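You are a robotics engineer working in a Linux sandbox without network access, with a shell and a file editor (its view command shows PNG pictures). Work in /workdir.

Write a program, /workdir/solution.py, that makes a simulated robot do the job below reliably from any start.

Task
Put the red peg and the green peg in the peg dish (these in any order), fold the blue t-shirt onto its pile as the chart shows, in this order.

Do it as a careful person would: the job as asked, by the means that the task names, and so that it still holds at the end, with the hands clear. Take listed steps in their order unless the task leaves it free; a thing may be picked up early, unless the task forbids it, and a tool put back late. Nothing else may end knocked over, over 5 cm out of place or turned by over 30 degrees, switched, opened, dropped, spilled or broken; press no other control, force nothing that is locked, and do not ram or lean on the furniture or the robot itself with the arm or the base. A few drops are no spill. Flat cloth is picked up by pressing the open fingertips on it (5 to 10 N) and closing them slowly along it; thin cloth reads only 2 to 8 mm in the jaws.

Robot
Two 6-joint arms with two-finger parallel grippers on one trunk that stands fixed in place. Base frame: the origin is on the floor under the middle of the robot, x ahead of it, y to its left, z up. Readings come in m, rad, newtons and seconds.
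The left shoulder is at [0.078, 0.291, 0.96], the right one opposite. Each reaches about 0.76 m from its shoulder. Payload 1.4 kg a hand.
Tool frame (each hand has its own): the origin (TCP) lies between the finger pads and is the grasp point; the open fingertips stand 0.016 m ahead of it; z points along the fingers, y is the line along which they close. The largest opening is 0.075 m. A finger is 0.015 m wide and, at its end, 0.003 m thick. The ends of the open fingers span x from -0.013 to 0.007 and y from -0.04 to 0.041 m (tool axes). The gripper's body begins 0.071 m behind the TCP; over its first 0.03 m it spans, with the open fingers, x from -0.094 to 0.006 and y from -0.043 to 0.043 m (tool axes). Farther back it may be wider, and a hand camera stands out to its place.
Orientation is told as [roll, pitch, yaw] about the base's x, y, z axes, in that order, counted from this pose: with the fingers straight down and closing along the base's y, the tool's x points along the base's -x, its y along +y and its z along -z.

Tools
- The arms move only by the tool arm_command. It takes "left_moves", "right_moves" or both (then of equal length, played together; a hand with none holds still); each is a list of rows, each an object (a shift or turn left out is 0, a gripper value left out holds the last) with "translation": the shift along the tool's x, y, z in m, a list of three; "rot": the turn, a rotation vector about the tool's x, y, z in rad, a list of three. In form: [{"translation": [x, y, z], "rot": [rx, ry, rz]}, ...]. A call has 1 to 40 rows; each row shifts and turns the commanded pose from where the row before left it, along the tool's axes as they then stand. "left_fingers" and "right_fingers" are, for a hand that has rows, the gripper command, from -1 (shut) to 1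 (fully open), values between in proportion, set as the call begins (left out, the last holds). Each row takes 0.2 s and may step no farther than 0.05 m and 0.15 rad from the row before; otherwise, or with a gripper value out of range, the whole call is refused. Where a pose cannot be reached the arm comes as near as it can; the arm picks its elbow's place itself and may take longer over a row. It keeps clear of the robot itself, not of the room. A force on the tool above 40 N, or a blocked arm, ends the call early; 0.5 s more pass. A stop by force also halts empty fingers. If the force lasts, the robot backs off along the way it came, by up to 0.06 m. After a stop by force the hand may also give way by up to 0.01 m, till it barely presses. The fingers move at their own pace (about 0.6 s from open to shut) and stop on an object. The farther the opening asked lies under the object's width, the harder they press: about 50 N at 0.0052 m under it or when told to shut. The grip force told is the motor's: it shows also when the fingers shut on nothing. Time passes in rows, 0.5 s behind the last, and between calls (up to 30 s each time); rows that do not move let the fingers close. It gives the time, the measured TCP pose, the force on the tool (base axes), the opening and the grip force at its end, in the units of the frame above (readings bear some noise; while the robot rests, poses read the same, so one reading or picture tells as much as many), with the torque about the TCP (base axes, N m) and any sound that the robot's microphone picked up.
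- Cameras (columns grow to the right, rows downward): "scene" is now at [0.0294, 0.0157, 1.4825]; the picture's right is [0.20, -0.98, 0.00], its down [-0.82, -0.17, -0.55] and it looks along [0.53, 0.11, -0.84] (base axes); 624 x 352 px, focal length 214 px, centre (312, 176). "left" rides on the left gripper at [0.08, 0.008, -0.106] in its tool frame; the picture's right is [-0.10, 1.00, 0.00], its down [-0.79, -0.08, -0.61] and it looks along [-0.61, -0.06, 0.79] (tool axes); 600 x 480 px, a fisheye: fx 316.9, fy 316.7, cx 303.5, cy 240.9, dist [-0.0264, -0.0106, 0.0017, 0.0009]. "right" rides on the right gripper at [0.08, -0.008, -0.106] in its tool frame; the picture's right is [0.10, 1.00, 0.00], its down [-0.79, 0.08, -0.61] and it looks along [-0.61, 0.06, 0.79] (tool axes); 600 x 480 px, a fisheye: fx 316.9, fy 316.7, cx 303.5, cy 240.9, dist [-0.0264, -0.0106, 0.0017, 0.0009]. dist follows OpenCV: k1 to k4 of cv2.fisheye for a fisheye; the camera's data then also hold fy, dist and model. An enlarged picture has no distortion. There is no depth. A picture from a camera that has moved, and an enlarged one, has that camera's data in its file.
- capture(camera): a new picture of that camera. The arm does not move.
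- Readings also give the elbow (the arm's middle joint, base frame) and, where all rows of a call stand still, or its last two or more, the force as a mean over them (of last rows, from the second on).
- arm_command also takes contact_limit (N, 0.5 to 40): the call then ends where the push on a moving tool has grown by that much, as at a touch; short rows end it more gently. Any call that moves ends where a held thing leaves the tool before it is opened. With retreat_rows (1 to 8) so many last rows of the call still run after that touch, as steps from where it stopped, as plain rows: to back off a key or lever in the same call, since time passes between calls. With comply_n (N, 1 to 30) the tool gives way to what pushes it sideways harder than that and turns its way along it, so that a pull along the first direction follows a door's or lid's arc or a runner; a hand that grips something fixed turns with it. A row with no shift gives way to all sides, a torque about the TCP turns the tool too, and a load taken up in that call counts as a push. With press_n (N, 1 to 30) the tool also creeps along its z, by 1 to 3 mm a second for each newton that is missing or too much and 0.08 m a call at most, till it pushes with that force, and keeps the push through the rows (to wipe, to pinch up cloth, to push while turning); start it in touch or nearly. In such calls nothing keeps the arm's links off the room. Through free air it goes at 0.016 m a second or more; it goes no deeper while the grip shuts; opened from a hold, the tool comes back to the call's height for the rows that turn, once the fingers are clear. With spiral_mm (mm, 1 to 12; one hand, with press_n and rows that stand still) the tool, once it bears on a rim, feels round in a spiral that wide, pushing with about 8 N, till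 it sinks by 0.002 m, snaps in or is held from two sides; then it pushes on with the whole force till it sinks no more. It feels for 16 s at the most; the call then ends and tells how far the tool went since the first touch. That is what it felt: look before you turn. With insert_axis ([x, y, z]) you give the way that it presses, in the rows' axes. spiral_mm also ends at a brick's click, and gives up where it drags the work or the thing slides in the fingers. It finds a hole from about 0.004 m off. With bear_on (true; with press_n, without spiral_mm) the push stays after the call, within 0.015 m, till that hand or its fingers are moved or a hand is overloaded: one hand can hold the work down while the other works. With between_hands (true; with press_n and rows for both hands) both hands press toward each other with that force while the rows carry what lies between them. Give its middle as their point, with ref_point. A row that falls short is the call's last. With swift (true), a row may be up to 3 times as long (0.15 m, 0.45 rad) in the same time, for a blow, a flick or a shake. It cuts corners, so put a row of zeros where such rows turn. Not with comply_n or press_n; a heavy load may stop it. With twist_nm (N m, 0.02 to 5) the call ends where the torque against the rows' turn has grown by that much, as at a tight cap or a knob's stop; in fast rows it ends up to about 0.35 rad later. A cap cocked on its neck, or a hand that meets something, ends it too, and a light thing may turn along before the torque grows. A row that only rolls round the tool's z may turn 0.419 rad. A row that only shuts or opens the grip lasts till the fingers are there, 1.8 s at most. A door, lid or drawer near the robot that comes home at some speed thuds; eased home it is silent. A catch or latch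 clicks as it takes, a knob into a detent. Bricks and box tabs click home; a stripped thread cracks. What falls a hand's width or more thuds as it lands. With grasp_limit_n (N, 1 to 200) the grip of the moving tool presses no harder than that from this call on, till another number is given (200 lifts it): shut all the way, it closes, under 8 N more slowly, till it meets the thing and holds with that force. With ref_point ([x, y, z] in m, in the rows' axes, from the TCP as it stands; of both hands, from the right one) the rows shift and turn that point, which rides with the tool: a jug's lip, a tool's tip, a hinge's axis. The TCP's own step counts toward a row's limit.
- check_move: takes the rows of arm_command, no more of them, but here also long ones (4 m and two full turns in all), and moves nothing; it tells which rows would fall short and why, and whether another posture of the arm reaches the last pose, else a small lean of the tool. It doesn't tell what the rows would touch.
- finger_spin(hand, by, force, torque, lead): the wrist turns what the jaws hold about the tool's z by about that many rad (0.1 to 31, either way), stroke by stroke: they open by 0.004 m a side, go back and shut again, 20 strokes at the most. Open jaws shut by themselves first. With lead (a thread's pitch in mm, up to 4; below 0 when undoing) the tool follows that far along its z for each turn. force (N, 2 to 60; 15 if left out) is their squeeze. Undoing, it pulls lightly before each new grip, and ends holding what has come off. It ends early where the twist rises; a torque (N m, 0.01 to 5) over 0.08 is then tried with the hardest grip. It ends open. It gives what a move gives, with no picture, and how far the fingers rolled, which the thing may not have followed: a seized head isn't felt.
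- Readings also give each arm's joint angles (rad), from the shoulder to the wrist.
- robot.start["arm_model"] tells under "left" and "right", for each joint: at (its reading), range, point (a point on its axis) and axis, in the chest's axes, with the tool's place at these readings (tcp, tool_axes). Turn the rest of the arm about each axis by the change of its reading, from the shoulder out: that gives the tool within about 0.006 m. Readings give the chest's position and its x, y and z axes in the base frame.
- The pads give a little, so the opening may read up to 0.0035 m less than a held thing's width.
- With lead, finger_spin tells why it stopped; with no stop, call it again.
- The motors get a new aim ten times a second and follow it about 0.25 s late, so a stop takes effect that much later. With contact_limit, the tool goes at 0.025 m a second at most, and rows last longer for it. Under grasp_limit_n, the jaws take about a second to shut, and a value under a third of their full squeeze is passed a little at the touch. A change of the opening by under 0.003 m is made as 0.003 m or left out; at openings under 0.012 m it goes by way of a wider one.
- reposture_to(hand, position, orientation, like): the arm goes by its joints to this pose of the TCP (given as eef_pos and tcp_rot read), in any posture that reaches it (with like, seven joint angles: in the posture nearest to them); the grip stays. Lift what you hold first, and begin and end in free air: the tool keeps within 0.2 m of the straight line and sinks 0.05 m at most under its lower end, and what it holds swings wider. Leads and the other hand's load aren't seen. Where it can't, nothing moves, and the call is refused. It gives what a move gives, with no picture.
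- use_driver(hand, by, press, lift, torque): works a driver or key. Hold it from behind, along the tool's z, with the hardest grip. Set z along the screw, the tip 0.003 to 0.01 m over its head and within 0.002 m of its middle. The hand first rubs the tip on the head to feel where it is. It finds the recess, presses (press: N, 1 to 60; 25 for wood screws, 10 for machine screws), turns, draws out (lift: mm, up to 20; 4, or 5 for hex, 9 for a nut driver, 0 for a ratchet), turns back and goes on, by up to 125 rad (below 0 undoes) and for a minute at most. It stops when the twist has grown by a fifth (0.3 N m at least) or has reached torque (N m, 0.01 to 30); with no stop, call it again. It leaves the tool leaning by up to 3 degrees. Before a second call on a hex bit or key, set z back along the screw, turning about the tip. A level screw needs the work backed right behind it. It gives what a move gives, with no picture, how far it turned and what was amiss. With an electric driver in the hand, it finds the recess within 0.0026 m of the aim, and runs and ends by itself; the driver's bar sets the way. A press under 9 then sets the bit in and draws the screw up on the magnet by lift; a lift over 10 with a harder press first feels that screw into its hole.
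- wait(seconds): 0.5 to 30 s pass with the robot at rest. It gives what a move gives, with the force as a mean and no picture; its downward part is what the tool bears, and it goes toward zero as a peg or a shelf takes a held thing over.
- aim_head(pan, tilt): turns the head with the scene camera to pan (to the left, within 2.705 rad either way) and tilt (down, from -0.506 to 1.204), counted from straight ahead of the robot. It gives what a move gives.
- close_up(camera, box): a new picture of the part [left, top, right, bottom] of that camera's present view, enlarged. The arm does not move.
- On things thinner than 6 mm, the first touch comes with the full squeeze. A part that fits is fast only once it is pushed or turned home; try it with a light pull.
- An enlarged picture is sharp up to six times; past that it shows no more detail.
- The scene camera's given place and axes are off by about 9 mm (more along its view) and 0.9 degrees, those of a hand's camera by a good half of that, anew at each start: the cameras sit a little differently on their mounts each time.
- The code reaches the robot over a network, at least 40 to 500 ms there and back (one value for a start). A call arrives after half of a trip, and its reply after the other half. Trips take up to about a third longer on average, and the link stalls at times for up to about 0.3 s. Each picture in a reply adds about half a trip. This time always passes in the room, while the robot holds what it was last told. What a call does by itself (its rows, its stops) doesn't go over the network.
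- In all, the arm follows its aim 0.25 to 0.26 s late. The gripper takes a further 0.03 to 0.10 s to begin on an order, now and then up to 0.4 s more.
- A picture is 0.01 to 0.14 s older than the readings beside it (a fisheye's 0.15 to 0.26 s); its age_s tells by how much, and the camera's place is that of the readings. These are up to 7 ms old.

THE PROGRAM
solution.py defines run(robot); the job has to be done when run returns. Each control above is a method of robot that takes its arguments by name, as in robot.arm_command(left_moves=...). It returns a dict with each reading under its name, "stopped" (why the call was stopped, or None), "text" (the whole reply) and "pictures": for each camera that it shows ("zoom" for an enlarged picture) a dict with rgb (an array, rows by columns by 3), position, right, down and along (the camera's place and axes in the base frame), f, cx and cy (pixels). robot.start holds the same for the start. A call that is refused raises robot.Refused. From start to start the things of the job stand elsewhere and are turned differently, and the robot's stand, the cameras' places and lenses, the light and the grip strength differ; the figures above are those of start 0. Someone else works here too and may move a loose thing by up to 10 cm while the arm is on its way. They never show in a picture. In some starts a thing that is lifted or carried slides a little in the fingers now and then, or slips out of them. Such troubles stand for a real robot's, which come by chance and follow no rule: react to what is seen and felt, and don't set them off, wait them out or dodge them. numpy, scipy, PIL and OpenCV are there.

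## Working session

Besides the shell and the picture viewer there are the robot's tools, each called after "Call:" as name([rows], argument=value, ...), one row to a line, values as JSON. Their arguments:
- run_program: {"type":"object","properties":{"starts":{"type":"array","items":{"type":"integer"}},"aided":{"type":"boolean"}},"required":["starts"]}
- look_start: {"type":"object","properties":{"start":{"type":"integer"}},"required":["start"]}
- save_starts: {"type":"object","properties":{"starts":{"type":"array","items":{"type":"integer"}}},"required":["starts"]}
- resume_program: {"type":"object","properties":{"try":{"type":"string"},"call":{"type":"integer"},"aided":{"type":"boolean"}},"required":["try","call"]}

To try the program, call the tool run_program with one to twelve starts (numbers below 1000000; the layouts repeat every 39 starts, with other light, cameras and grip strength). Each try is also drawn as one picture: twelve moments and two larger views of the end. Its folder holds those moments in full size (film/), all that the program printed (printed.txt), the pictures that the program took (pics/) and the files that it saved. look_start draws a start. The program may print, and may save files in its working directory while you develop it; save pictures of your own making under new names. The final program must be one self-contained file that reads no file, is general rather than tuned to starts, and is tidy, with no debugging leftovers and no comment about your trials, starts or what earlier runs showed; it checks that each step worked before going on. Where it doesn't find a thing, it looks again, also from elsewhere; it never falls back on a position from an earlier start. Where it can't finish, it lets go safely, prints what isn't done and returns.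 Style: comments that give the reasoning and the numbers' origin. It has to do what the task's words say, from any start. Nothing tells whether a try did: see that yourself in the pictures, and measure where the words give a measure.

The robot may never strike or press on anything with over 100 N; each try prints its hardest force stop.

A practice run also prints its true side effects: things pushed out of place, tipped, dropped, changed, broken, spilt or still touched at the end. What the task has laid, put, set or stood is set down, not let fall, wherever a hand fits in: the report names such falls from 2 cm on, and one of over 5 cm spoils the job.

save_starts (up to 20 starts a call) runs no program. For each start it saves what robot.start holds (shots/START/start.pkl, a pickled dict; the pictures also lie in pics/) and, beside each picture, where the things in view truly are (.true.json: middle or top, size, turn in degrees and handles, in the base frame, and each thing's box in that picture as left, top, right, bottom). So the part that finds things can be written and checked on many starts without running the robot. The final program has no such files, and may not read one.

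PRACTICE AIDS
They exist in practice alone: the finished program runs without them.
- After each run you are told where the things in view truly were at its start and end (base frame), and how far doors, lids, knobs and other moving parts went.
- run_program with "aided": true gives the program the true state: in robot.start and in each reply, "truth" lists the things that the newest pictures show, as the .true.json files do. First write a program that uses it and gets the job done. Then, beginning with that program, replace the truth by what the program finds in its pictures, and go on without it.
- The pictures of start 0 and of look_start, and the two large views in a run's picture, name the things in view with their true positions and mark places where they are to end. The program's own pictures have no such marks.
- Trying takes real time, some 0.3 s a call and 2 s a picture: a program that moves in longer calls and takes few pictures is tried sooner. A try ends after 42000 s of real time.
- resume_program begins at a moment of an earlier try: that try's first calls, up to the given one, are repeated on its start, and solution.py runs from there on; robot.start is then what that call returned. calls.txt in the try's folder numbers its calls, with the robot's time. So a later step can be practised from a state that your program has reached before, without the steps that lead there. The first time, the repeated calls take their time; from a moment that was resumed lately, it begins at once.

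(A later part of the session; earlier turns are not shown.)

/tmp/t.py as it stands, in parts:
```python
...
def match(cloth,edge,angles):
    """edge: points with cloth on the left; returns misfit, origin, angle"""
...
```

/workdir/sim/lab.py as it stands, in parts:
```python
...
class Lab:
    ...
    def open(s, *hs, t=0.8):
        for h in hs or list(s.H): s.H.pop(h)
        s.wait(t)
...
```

View /workdir/view/a.png

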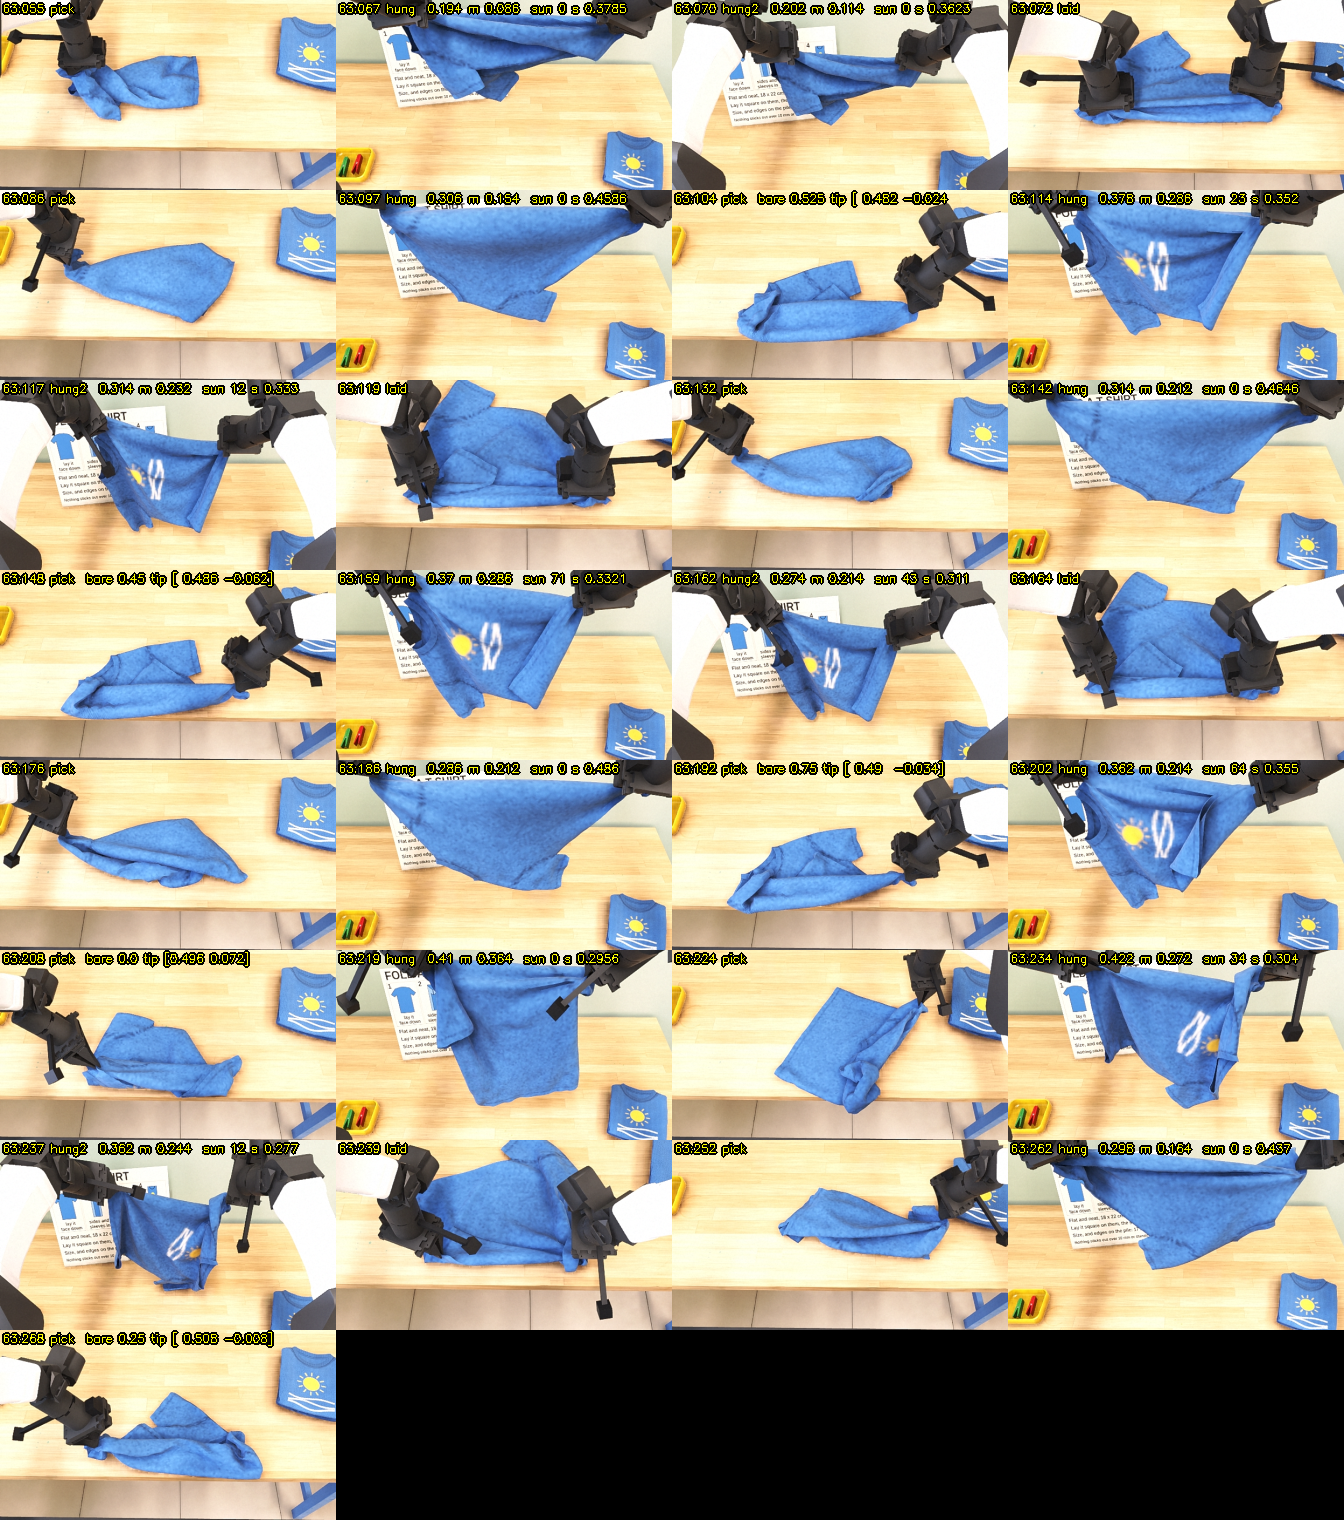

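View /workdir/view/b.png

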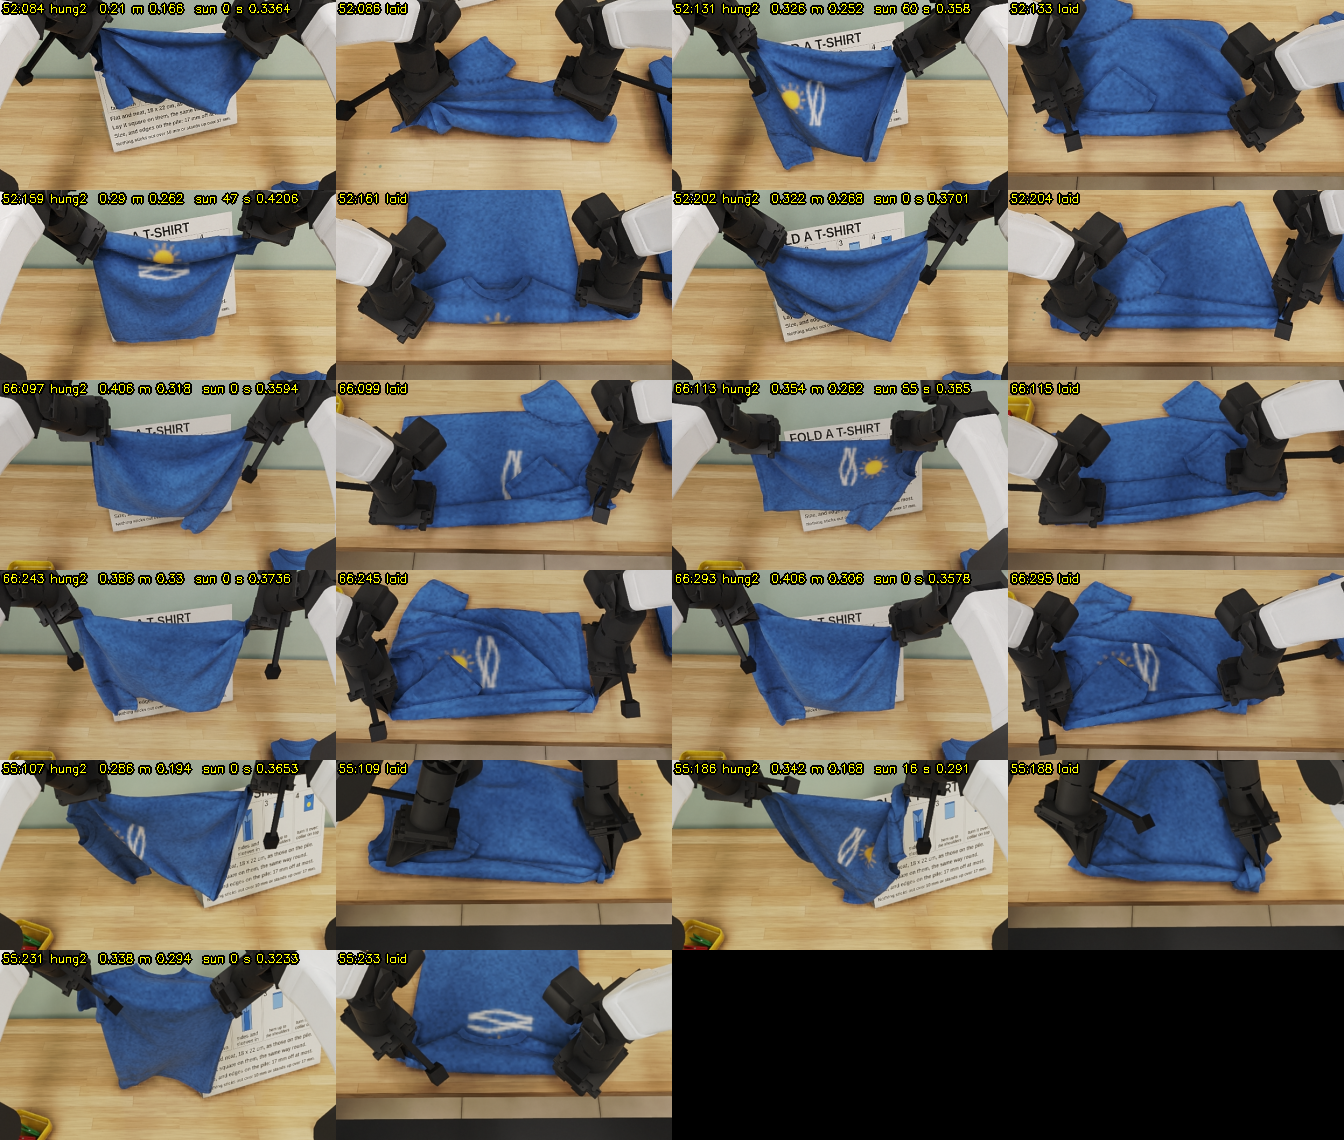

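```bash
cd /workdir && cat tools/sheet.py | head -30; python tools/story.py view/b.png 4 0.54 'pick|hung|lie' runs/029_start52 runs/029_start69 >/dev/null; python - <<'E'
import cv2,numpy as np,glob
def g(s,n): return cv2.imread(glob.glob(f'runs/029_start{s}/pics/{n:03d}_zoom.png')[0])
ims=[g(63,114),g(63,124),g(63,159),g(63,168),g(52,131),g(52,138)]
ims=[cv2.resize(i,(660,372)) for i in ims]
cv2.imwrite('view/a.png',np.vstack([np.hstack(ims[k:k+2]) for k in (0,2,4)]))
E
```

```text
import sys, numpy as np, cv2
def sheet(ims, cols, out, scale=1.0, labels=None):
    ims=[cv2.imread(i) if isinstance(i,str) else i for i in ims]
    ims=[cv2.resize(i,None,fx=scale,fy=scale,interpolation=cv2.INTER_AREA if scale<1 else cv2.INTER_CUBIC) for i in ims]
    h=max(i.shape[0] for i in ims); w=max(i.shape[1] for i in ims)
    rows=(len(ims)+cols-1)//cols
    S=np.zeros((rows*h,cols*w,3),np.uint8)
    for k,i in enumerate(ims):
        if i.ndim==2: i=cv2.cvtColor(i,cv2.COLOR_GRAY2BGR)
        r,c=divmod(k,cols); S[r*h:r*h+i.shape[0],c*w:c*w+i.shape[1]]=i
        if labels: 
            cv2.putText(S,str(labels[k]),(c*w+4,r*h+16),0,0.5,(0,0,0),3); cv2.putText(S,str(labels[k]),(c*w+4,r*h+16),0,0.5,(0,255,255),1)
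    cv2.imwrite(out,S)
if __name__=='__main__':
    out,cols,scale=sys.argv[1],int(sys.argv[2]),float(sys.argv[3])
    fs=sys.argv[4:]
    sheet(fs,cols,out,scale,[f.split('/')[-1][:-4] for f in fs])
```

View /workdir/view/a.png

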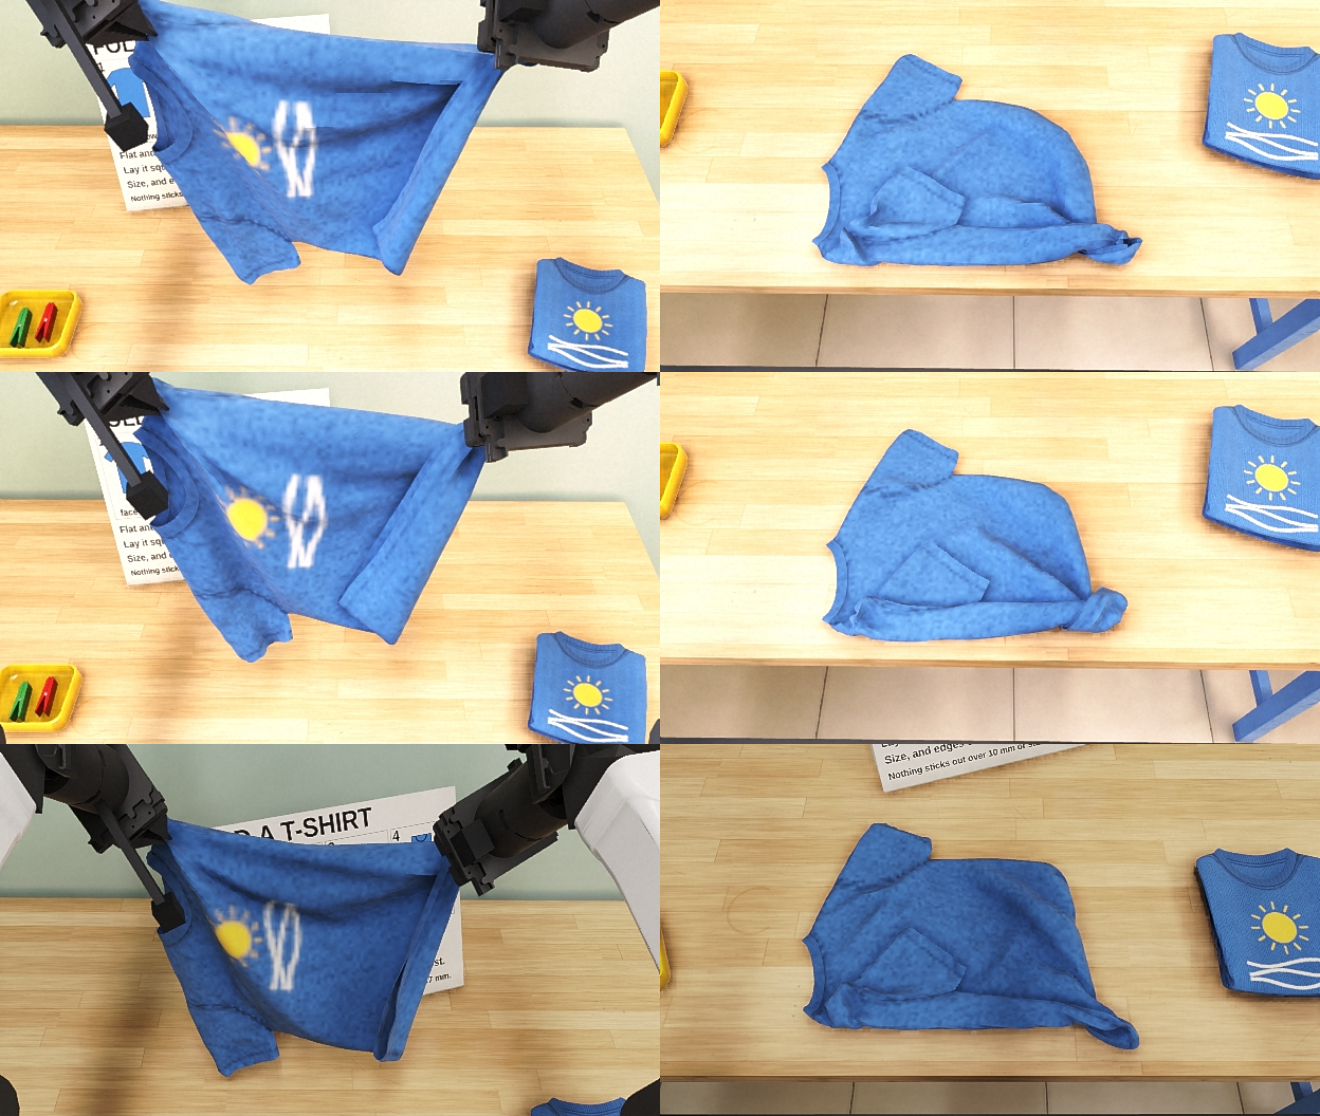

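View /workdir/view/b.png

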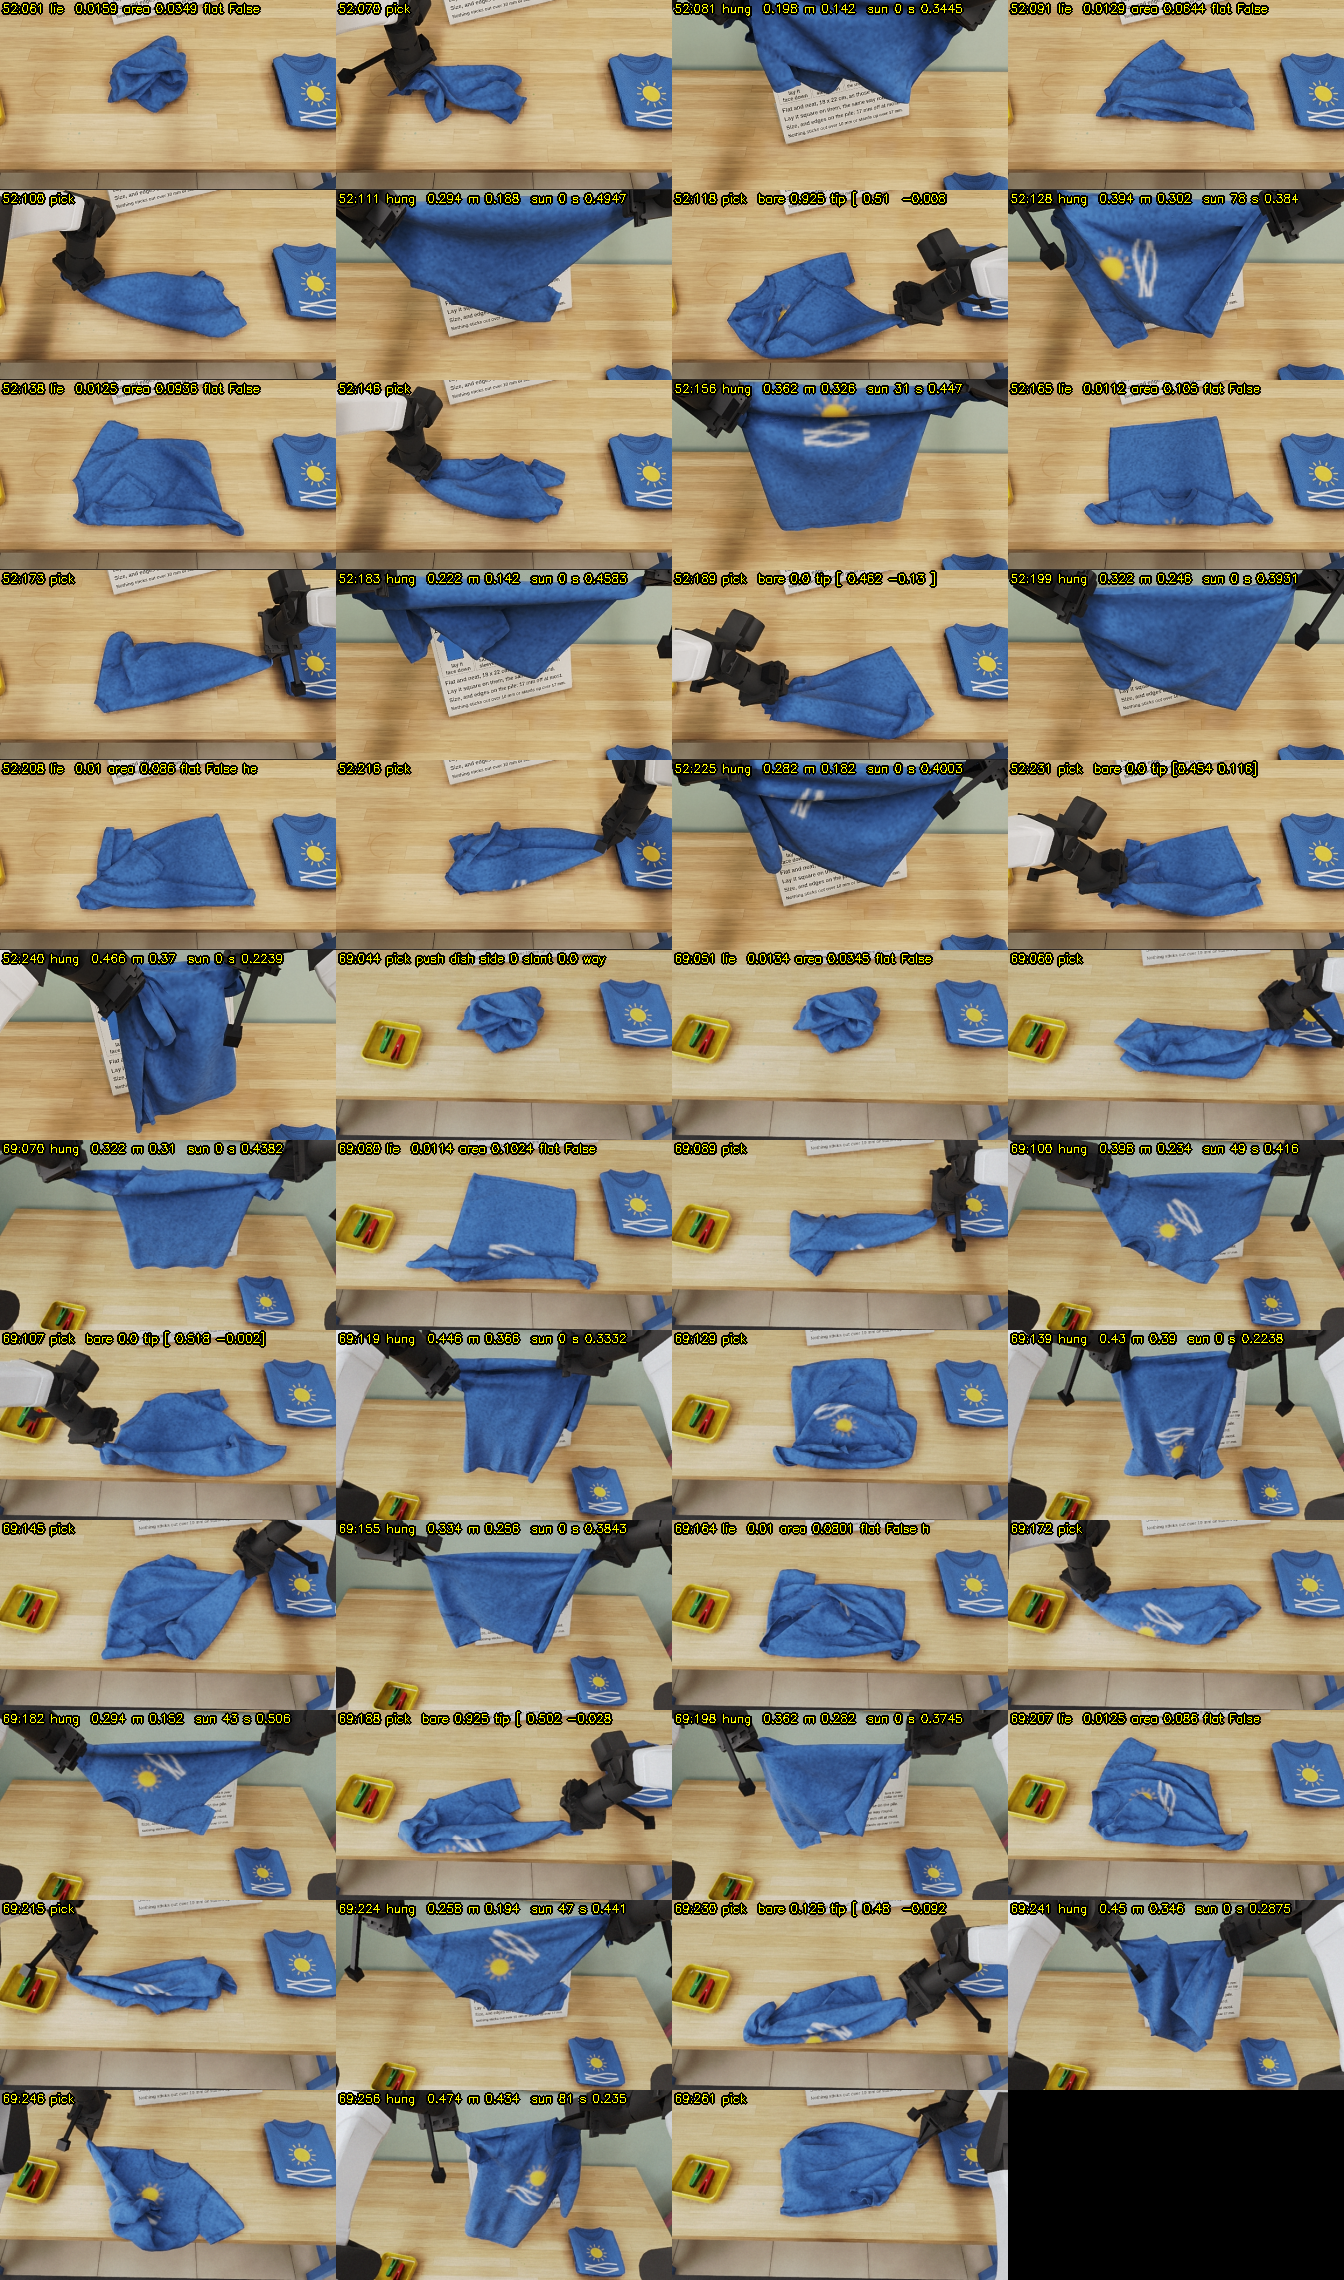

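```bash
cd /workdir && cat > /tmp/tm.py <<'E'
import re,sys,glob,numpy as np
for d in sys.argv[1:]:
    R=[]
    for l in open(d+'/log.txt'):
        m=re.match(r' *(\d+) t=(\S+) cpu (\S+) real (\d+) (\w+) (.*)',l)
        if m:
            rows=re.search(r'moves=(\d+)',m[6]); R.append((int(m[1]),float(m[2]) if m[2]!='None' else np.nan,float(m[3]),int(m[4]),m[5],int(rows[1]) if rows else 0))
    n=len(R); cpu=sum(r[2] for r in R); real=sum(r[3] for r in R); rows=sum(r[5] for r in R); mv=sum(r[5]>0 for r in R)
    print(d,'calls',n,'moves',mv,'simt',np.nanmax([r[1] for r in R]),'rows s',rows*.2,'tails',mv*.5,'cpu',round(cpu),'real min',real//60,'pic real',sum(r[3] for r in R if not r[5])//60)
E
python /tmp/tm.py runs/029_start*; grep -E "^ *[0-9]+ t=|ROUND|lie:" runs/029_start66/log.txt | sed -n 40,170p | cut -c1-110
```

```text
runs/029_start42 calls 216 moves 147 simt 310.5 rows s 174.4 tails 73.5 cpu 13 real min 114 pic real 5
runs/029_start46 calls 466 moves 280 simt 562.2 rows s 311.8 tails 140.0 cpu 16 real min 174 pic real 12
runs/029_start48 calls 230 moves 160 simt 315.0 rows s 165.0 tails 80.0 cpu 10 real min 115 pic real 5
runs/029_start52 calls 214 moves 146 simt 307.6 rows s 159.20000000000002 tails 73.0 cpu 10 real min 115 pic real 7
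runs/029_start55 calls 229 moves 158 simt 299.6 rows s 181.0 tails 79.0 cpu 11 real min 115 pic real 3
runs/029_start63 calls 241 moves 165 simt 326.4 rows s 178.0 tails 82.5 cpu 10 real min 117 pic real 5
runs/029_start66 calls 318 moves 194 simt 507.8 rows s 206.20000000000002 tails 97.0 cpu 11 real min 175 pic real 23
runs/029_start69 calls 233 moves 155 simt 313.4 rows s 180.4 tails 77.5 cpu 12 real min 115 pic real 4
 40 t=69.0 cpu 0.0 real 7 arm_command right_moves=5
 41 t=72.0 cpu 0.0 real 18 arm_command right_moves=10
 42 t=73.4 cpu 0.0 real 8 arm_command right_moves=2
 43 t=75.4 cpu 0.0 real 7 arm_command right_moves=5 swift=True
 44 t=None cpu 0.0 real 2 close_up camera=scene box=[360, 122, 531, 272]
 45 t=None cpu 0.2 real 3 close_up camera=scene box=[165, 122, 458, 281]
   # lie: misfit 0.0133 area 0.0333 flat False hem 1 turn 4.0107 straight 0.096 folds [0.024 0.045] neat False
 46 t=80.1 cpu 0.2 real 9 arm_command right_moves=9 right_fingers=0.07 swift=True
 47 t=None cpu 0.0 real 4 capture camera=right
 48 t=83.5 cpu 0.1 real 57 arm_command right_moves=8
 49 t=85.0 cpu 0.0 real 59 arm_command right_moves=3 right_fingers=-1.0
 50 t=87.7 cpu 0.1 real 107 arm_command right_moves=8 swift=True
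 51 t=91.1 cpu 0.1 real 113 arm_command right_moves=12 swift=True
 52 t=None cpu 0.0 real 16 close_up camera=scene box=[165, 122, 458, 281]
 53 t=94.7 cpu 0.1 real 107 arm_command left_moves=9 left_fingers=0.07 swift=True
 54 t=None cpu 0.0 real 17 capture camera=left
 55 t=97.7 cpu 0.1 real 87 arm_command left_moves=6
 56 t=99.3 cpu 0.0 real 65 arm_command left_moves=3 left_fingers=-1.0
 57 t=102.1 cpu 0.1 real 95 arm_command left_moves=7 right_moves=7 swift=True
 58 t=103.4 cpu 0.0 real 38 arm_command left_moves=1 right_moves=1 swift=True
 59 t=104.8 cpu 0.0 real 39 arm_command left_moves=1 right_moves=1 swift=True
 60 t=None cpu 0.0 real 14 capture camera=scene
 61 t=None cpu 0.0 real 19 close_up camera=scene box=[161, 9, 469, 183]
   # ROUND diagonal newer 0
 62 t=109.2 cpu 0.1 real 102 arm_command left_moves=10 right_moves=10 swift=True
 63 t=111.0 cpu 0.0 real 65 arm_command left_moves=3 right_moves=3 swift=True
 64 t=112.5 cpu 0.0 real 59 arm_command right_moves=3 right_fingers=0.07
 65 t=113.9 cpu 0.0 real 40 arm_command right_moves=2
 66 t=116.2 cpu 0.0 real 50 arm_command right_moves=6 swift=True
 67 t=None cpu 0.0 real 11 close_up camera=scene box=[165, 122, 458, 281]
   # ROUND neighbour bare 0.825 tip [0.486 0.022]
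 68 t=119.6 cpu 0.2 real 66 arm_command right_moves=7 right_fingers=0.07 swift=True
 69 t=None cpu 0.0 real 13 capture camera=right
 70 t=122.6 cpu 0.1 real 62 arm_command right_moves=6
 71 t=124.2 cpu 0.0 real 45 arm_command right_moves=3 right_fingers=-1.0
 72 t=126.8 cpu 0.0 real 71 arm_command left_moves=8 right_moves=8 swift=True
 73 t=128.2 cpu 0.0 real 33 arm_command left_moves=2 right_moves=2 swift=True
 74 t=129.3 cpu 0.0 real 34 arm_command left_moves=1 right_moves=1 swift=True
 75 t=None cpu 0.0 real 10 capture camera=scene
 76 t=None cpu 0.0 real 15 close_up camera=scene box=[162, 8, 470, 182]
   # ROUND side newer 1
 77 t=132.3 cpu 0.1 real 43 arm_command left_moves=3 right_moves=3 swift=True
 78 t=None cpu 0.0 real 12 capture camera=scene
 79 t=None cpu 0.0 real 18 close_up camera=scene box=[161, 0, 469, 172]
 80 t=136.6 cpu 0.1 real 87 arm_command left_moves=9 right_moves=9 swift=True
 81 t=None cpu 0.0 real 17 close_up camera=scene box=[206, 156, 426, 280]
 82 t=138.9 cpu 0.0 real 50 arm_command left_moves=3 left_fingers=0.07 right_moves=3 right_fingers=0.07
 83 t=140.3 cpu 0.0 real 30 arm_command left_moves=2 right_moves=2
 84 t=143.3 cpu 0.0 real 25 arm_command left_moves=10 right_moves=10 swift=True
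 85 t=None cpu 0.0 real 2 close_up camera=scene box=[165, 122, 458, 281]
   # lie: misfit 0.0061 area 0.1008 flat True hem 0 turn -0.1432 straight 0.3 folds [0.088 0.083] neat True
 86 t=147.1 cpu 0.4 real 9 arm_command left_moves=9 left_fingers=0.07 right_moves=9 right_fingers=0.07 swift=T
 87 t=None cpu 0.0 real 3 capture camera=left
 88 t=None cpu 0.1 real 4 capture camera=right
 89 t=150.9 cpu 0.1 real 33 arm_command left_moves=6 right_moves=6
 90 t=153.0 cpu 0.0 real 67 arm_command left_moves=3 left_fingers=-1.0 right_moves=3 right_fingers=-1.0
 91 t=155.6 cpu 0.1 real 74 arm_command left_moves=7 right_moves=7 swift=True
 92 t=None cpu 0.0 real 12 capture camera=scene
 93 t=None cpu 0.0 real 16 close_up camera=scene box=[144, 0, 452, 171]
 94 t=160.2 cpu 0.1 real 94 arm_command left_moves=10 right_moves=10 swift=True
 95 t=None cpu 0.0 real 14 close_up camera=scene box=[194, 155, 414, 279]
 96 t=162.6 cpu 0.0 real 57 arm_command left_moves=3 left_fingers=0.07 right_moves=3 right_fingers=0.07
 97 t=163.9 cpu 0.0 real 38 arm_command left_moves=2 right_moves=2
 98 t=166.8 cpu 0.0 real 10 arm_command left_moves=9 right_moves=9 swift=True
 99 t=None cpu 0.0 real 3 close_up camera=scene box=[165, 122, 458, 281]
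   # lie: misfit 0.0033 area 0.0961 flat True hem 0 turn 10.0841 straight 0.342 folds [0.07  0.073] neat True
100 t=None cpu 0.2 real 3 close_up camera=scene box=[165, 122, 458, 281]
   # lie: misfit 0.0033 area 0.0961 flat True hem 0 turn 10.2559 straight 0.344 folds [0.071 0.076] neat True
101 t=171.6 cpu 0.3 real 9 arm_command left_moves=10 left_fingers=0.07 right_moves=10 right_fingers=0.07 swift
102 t=None cpu 0.0 real 3 capture camera=left
103 t=None cpu 0.1 real 4 capture camera=right
104 t=176.0 cpu 0.1 real 48 arm_command left_moves=9 right_moves=9
105 t=177.7 cpu 0.0 real 52 arm_command left_moves=3 left_fingers=-1.0 right_moves=3 right_fingers=-1.0
106 t=None cpu 0.0 real 21 capture camera=left
107 t=None cpu 0.0 real 28 capture camera=right
108 t=182.6 cpu 0.1 real 130 arm_command left_moves=12 right_moves=12
109 t=None cpu 0.0 real 15 close_up camera=scene box=[172, 118, 392, 242]
110 t=None cpu 0.0 real 24 capture camera=left
111 t=None cpu 0.0 real 24 capture camera=right
112 t=186.2 cpu 0.0 real 59 arm_command left_moves=3 left_fingers=0.07 right_moves=3 right_fingers=0.07
113 t=188.4 cpu 0.0 real 66 arm_command left_moves=5 right_moves=5
114 t=None cpu 0.0 real 3 capture camera=left
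115 t=None cpu 0.0 real 3 capture camera=right
116 t=193.2 cpu 0.0 real 9 arm_command left_moves=12 right_moves=12 swift=True
117 t=None cpu 0.0 real 2 close_up camera=scene box=[165, 122, 458, 281]
118 t=197.5 cpu 0.3 real 10 arm_command right_moves=12 right_fingers=0.07 left_moves=12 left_fingers=0.07 swif
119 t=None cpu 0.0 real 4 capture camera=right
120 t=None cpu 0.1 real 4 capture camera=left
121 t=202.1 cpu 0.1 real 66 arm_command right_moves=9 left_moves=9
122 t=203.7 cpu 0.0 real 52 arm_command right_moves=3 right_fingers=-1.0 left_moves=3 left_fingers=-1.0
123 t=None cpu 0.0 real 21 capture camera=right
124 t=None cpu 0.0 real 32 capture camera=left
125 t=210.2 cpu 0.4 real 231 arm_command left_moves=18 right_moves=18
126 t=None cpu 0.0 real 22 close_up camera=scene box=[231, 140, 451, 264]
127 t=None cpu 0.0 real 32 capture camera=left
128 t=None cpu 0.0 real 33 capture camera=right
129 t=213.9 cpu 0.0 real 68 arm_command left_moves=3 left_fingers=0.07 right_moves=3 right_fingers=0.07
130 t=215.9 cpu 0.0 real 64 arm_command left_moves=5 right_moves=5
131 t=None cpu 0.0 real 7 capture camera=left
132 t=None cpu 0.0 real 3 capture camera=right
133 t=220.5 cpu 0.0 real 10 arm_command left_moves=11 right_moves=11 swift=True
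134 t=None cpu 0.0 real 2 close_up camera=scene box=[165, 122, 458, 281]
135 t=None cpu 0.2 real 3 close_up camera=scene box=[165, 122, 458, 281]
136 t=None cpu 0.1 real 3 close_up camera=scene box=[165, 122, 458, 281]
   # lie: misfit 0.0138 area 0.0461 flat False hem 0 turn -1.5183 straight 0.2 folds [0.082 0.027] neat False
137 t=226.0 cpu 0.2 real 11 arm_command left_moves=10 left_fingers=0.07 swift=True
138 t=None cpu 0.0 real 3 capture camera=left
139 t=229.0 cpu 0.1 real 41 arm_command left_moves=6
140 t=230.6 cpu 0.0 real 61 arm_command left_moves=3 left_fingers=-1.0
141 t=None cpu 0.0 real 20 capture camera=left
142 t=233.9 cpu 0.0 real 108 arm_command left_moves=8 swift=True
143 t=237.1 cpu 0.1 real 120 arm_command left_moves=11 swift=True
144 t=None cpu 0.0 real 20 close_up camera=scene box=[165, 122, 458, 281]
145 t=240.7 cpu 0.2 real 131 arm_command right_moves=9 right_fingers=0.07 swift=True
146 t=None cpu 0.0 real 20 capture camera=right
147 t=243.7 cpu 0.1 real 110 arm_command right_moves=6
148 t=245.8 cpu 0.0 real 90 arm_command right_moves=3 right_fingers=-1.0
149 t=None cpu 0.0 real 24 capture camera=right
150 t=249.1 cpu 0.0 real 120 arm_command left_moves=7 right_moves=7 swift=True
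151 t=250.4 cpu 0.0 real 45 arm_command left_moves=1 right_moves=1 swift=True
152 t=251.8 cpu 0.0 real 47 arm_command left_moves=1 right_moves=1 swift=True
153 t=253.0 cpu 0.0 real 44 arm_command left_moves=1 right_moves=1 swift=True
154 t=None cpu 0.0 real 18 capture camera=scene
155 t=None cpu 0.0 real 31 close_up camera=scene box=[161, 8, 469, 181]
   # ROUND diagonal newer 1
156 t=257.3 cpu 0.1 real 129 arm_command left_moves=9 right_moves=9 swift=True
157 t=259.1 cpu 0.0 real 86 arm_command left_moves=3 right_moves=3 swift=True
158 t=260.6 cpu 0.0 real 62 arm_command left_moves=3 left_fingers=0.07
159 t=262.0 cpu 0.0 real 44 arm_command left_moves=2
160 t=None cpu 0.0 real 16 capture camera=left
161 t=265.8 cpu 0.0 real 100 arm_command left_moves=10 swift=True
```

```bash
cd /workdir && ls runs/029_start66/pics | grep png | sed -n 1,200p | tr '\n' ' ' | cut -c1-1500; echo; grep -n "TRUE" runs/029_start66/log.txt | sed -n 12,26p | cut -c1-420; cat runs/029_start66/printed.txt | tail -20 | cut -c1-400; sed -n 130,140p runs/029_start66/calls.txt | cut -c1-150
```

```text
000_left.png 000_right.png 000_scene.png 003_scene.png 005_left.png 008_left.png 016_left.png 022_scene.png 024_left.png 027_left.png 035_left.png 044_scene.png 045_zoom.png 046_zoom.png 047_zoom.png 055_zoom.png 056_zoom.png 059_right.png 065_zoom.png 068_left.png 075_scene.png 076_zoom.png 083_zoom.png 086_right.png 093_scene.png 094_zoom.png 096_scene.png 097_zoom.png 099_zoom.png 104_zoom.png 106_left.png 107_right.png 112_scene.png 113_zoom.png 115_zoom.png 120_zoom.png 121_zoom.png 123_left.png 124_right.png 128_left.png 129_right.png 131_zoom.png 132_left.png 133_right.png 137_left.png 138_right.png 140_zoom.png 143_right.png 144_left.png 147_right.png 148_left.png 151_zoom.png 152_left.png 153_right.png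 156_left.png 157_right.png 159_zoom.png 160_zoom.png 162_zoom.png 164_left.png 167_left.png 171_zoom.png 173_right.png 176_right.png 182_scene.png 183_zoom.png 188_left.png 190_zoom.png 193_left.png 197_left.png 201_scene.png 202_zoom.png 207_right.png 209_zoom.png 212_right.png 215_right.png 220_scene.png 221_zoom.png 226_left.png 228_zoom.png 230_left.png 234_left.png 239_scene.png 240_zoom.png 242_scene.png 243_zoom.png 245_zoom.png 248_left.png 249_right.png 251_zoom.png 253_left.png 257_left.png 260_zoom.png 262_right.png 265_right.png 270_scene.png 271_zoom.png 276_left.png 278_zoom.png 280_left.png 285_left.png 289_scene.png 290_zoom.png 292_scene.png 293_zoom.png 295_zoom.png 298_left.png 299_right.png 301_zoom.png 303_left.png 306_left.png 310_zoom.png 312_rig

365:   # TRUE seen {'own_corners': [[0.347, 0.219, 0.746], [0.454, 0.265, 0.742], [0.599, -0.041, 0.748], [0.469, -0.089, 0.752]], 'neck': [0.396, -0.184, 0.742], 'lies_open': 0.68, 'top_z': 0.765, 'size': None, 'centre': [0.393, 0.017, 0.745], 'yaw': None} tips [0.161 0.475 1.025] [ 0.162 -0.474  1.022]
398:   # TRUE folded {'own_corners': [[0.352, 0.224, 0.746], [0.436, 0.256, 0.754], [0.436, -0.044, 0.75], [0.474, -0.087, 0.75]], 'neck': [0.401, -0.18, 0.742], 'lies_open': 0.54, 'top_z': 0.782, 'size': None, 'centre': [0.386, 0.018, 0.748], 'yaw': None} tips [0.432 0.241 0.755] [ 0.447 -0.053  0.752]
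418:   # TRUE seen {'own_corners': [[0.346, 0.214, 0.754], [0.473, 0.231, 0.744], [0.396, -0.061, 0.752], [0.411, -0.121, 0.75]], 'neck': [0.341, -0.194, 0.742], 'lies_open': 0.59, 'top_z': 0.772, 'size': None, 'centre': [0.361, 0.002, 0.747], 'yaw': None} tips [0.164 0.473 1.025] [ 0.165 -0.474  1.023]
451:   # TRUE folded {'own_corners': [[0.331, -0.073, 0.77], [0.422, -0.103, 0.762], [0.403, -0.052, 0.749], [0.417, -0.113, 0.748]], 'neck': [0.333, -0.187, 0.742], 'lies_open': 0.33, 'top_z': 0.785, 'size': None, 'centre': [0.358, -0.062, 0.751], 'yaw': None} tips [ 0.431 -0.101  0.767] [ 0.28  -0.072  0.766]
471:   # TRUE seen {'own_corners': [[0.35, -0.164, 0.757], [0.425, -0.117, 0.772], [0.403, -0.055, 0.75], [0.426, -0.114, 0.745]], 'neck': [0.349, -0.199, 0.742], 'lies_open': 0.33, 'top_z': 0.786, 'size': None, 'centre': [0.36, -0.075, 0.751], 'yaw': None} tips [0.16  0.472 1.021] [ 0.164 -0.475  1.019]
475:   # TRUE seen {'own_corners': [[0.35, -0.164, 0.757], [0.425, -0.117, 0.772], [0.403, -0.055, 0.75], [0.426, -0.114, 0.745]], 'neck': [0.349, -0.199, 0.742], 'lies_open': 0.33, 'top_z': 0.786, 'size': None, 'centre': [0.36, -0.075, 0.751], 'yaw': None} tips [0.16  0.472 1.021] [ 0.164 -0.475  1.019]
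479:   # TRUE seen {'own_corners': [[0.35, -0.164, 0.757], [0.425, -0.117, 0.772], [0.403, -0.055, 0.75], [0.426, -0.114, 0.745]], 'neck': [0.349, -0.199, 0.742], 'lies_open': 0.33, 'top_z': 0.786, 'size': None, 'centre': [0.36, -0.075, 0.751], 'yaw': None} tips [0.16  0.472 1.021] [ 0.164 -0.475  1.019]
506:   # TRUE seen {'own_corners': [[0.378, -0.045, 0.754], [0.438, 0.118, 0.772], [0.375, 0.177, 0.772], [0.422, -0.114, 0.754]], 'neck': [0.394, 0.043, 0.763], 'lies_open': 0.29, 'top_z': 0.839, 'size': None, 'centre': [0.403, 0.094, 0.764], 'yaw': None} tips [0.417 0.235 0.81 ] [ 0.164 -0.476  1.02 ]
549:   # TRUE hung {'own_corners': [[0.514, -0.003, 0.965], [0.486, 0.115, 1.134], [0.526, 0.128, 1.171], [0.544, -0.238, 1.21]], 'neck': [0.524, -0.017, 1.111], 'lies_open': 0.18, 'top_z': 1.239, 'size': None, 'centre': [0.533, 0.036, 1.168], 'yaw': None} tips [0.554 0.2   1.213] [ 0.55  -0.217  1.221]
574:   # TRUE seen {'own_corners': [[0.409, 0.058, 0.742], [0.192, 0.115, 0.76], [0.244, 0.129, 0.767], [0.291, -0.187, 0.817]], 'neck': [0.216, -0.008, 0.713], 'lies_open': 0.31, 'top_z': 0.833, 'size': None, 'centre': [0.281, 0.05, 0.763], 'yaw': None} tips [0.161 0.473 1.021] [ 0.293 -0.162  0.819]
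615:   # TRUE hung {'own_corners': [[0.527, 0.008, 0.96], [0.483, 0.124, 1.108], [0.524, 0.134, 1.162], [0.547, -0.231, 1.211]], 'neck': [0.526, -0.015, 1.1], 'lies_open': 0.17, 'top_z': 1.245, 'size': None, 'centre': [0.533, 0.042, 1.159], 'yaw': None} tips [0.552 0.19  1.217] [ 0.55  -0.211  1.218]
640:   # TRUE seen {'own_corners': [[0.459, -0.035, 0.751], [0.245, 0.077, 0.741], [0.259, 0.089, 0.765], [0.326, -0.23, 0.754]], 'neck': [0.31, -0.057, 0.742], 'lies_open': 0.33, 'top_z': 0.843, 'size': None, 'centre': [0.297, 0.003, 0.765], 'yaw': None} tips [0.296 0.14  0.82 ] [ 0.166 -0.477  1.024]
685:   # TRUE hung {'own_corners': [[0.566, -0.184, 1.225], [0.585, 0.056, 1.11], [0.539, 0.074, 1.167], [0.534, -0.044, 0.903]], 'neck': [0.547, 0.105, 1.009], 'lies_open': 0.14, 'top_z': 1.236, 'size': None, 'centre': [0.538, 0.033, 1.123], 'yaw': None} tips [0.554 0.143 1.212] [ 0.549 -0.168  1.225]
710:   # TRUE seen {'own_corners': [[0.312, -0.174, 0.807], [0.34, 0.056, 0.767], [0.266, 0.059, 0.767], [0.491, -0.055, 0.745]], 'neck': [0.386, 0.129, 0.762], 'lies_open': 0.35, 'top_z': 0.832, 'size': None, 'centre': [0.318, 0.026, 0.761], 'yaw': None} tips [0.163 0.475 1.022] [ 0.294 -0.157  0.818]
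755:   # TRUE hung {'own_corners': [[0.573, -0.219, 1.219], [0.535, -0.162, 0.964], [0.529, 0.143, 0.905], [0.593, 0.104, 1.12]], 'neck': [0.562, 0.205, 1.158], 'lies_open': 0.17, 'top_z': 1.237, 'size': None, 'centre': [0.547, 0.019, 1.102], 'yaw': None} tips [0.555 0.19  1.211] [ 0.554 -0.21   1.215]
130 215.9 s arm_command
131 216.4 s capture
132 217.1 s capture
133 220.5 s arm_command
134 221.0 s close_up
135 221.8 s close_up
136 222.6 s close_up
137 226.0 s arm_command
138 226.5 s capture
139 229.0 s arm_command
140 230.6 s arm_command
```

```bash
cd /workdir && python tools/sheet.py view/a.png 3 0.7 $(for n in 120_zoom 128_left 129_right 131_zoom 132_left 133_right 137_left 138_right 140_zoom 143_right 144_left 151_zoom 152_left 153_right 156_left 157_right 159_zoom; do echo runs/029_start66/pics/$n.png; done) && python - <<'E'
import cv2
i=cv2.imread('view/a.png'); print(i.shape)
E
```

```text
(2016, 1311, 3)
```

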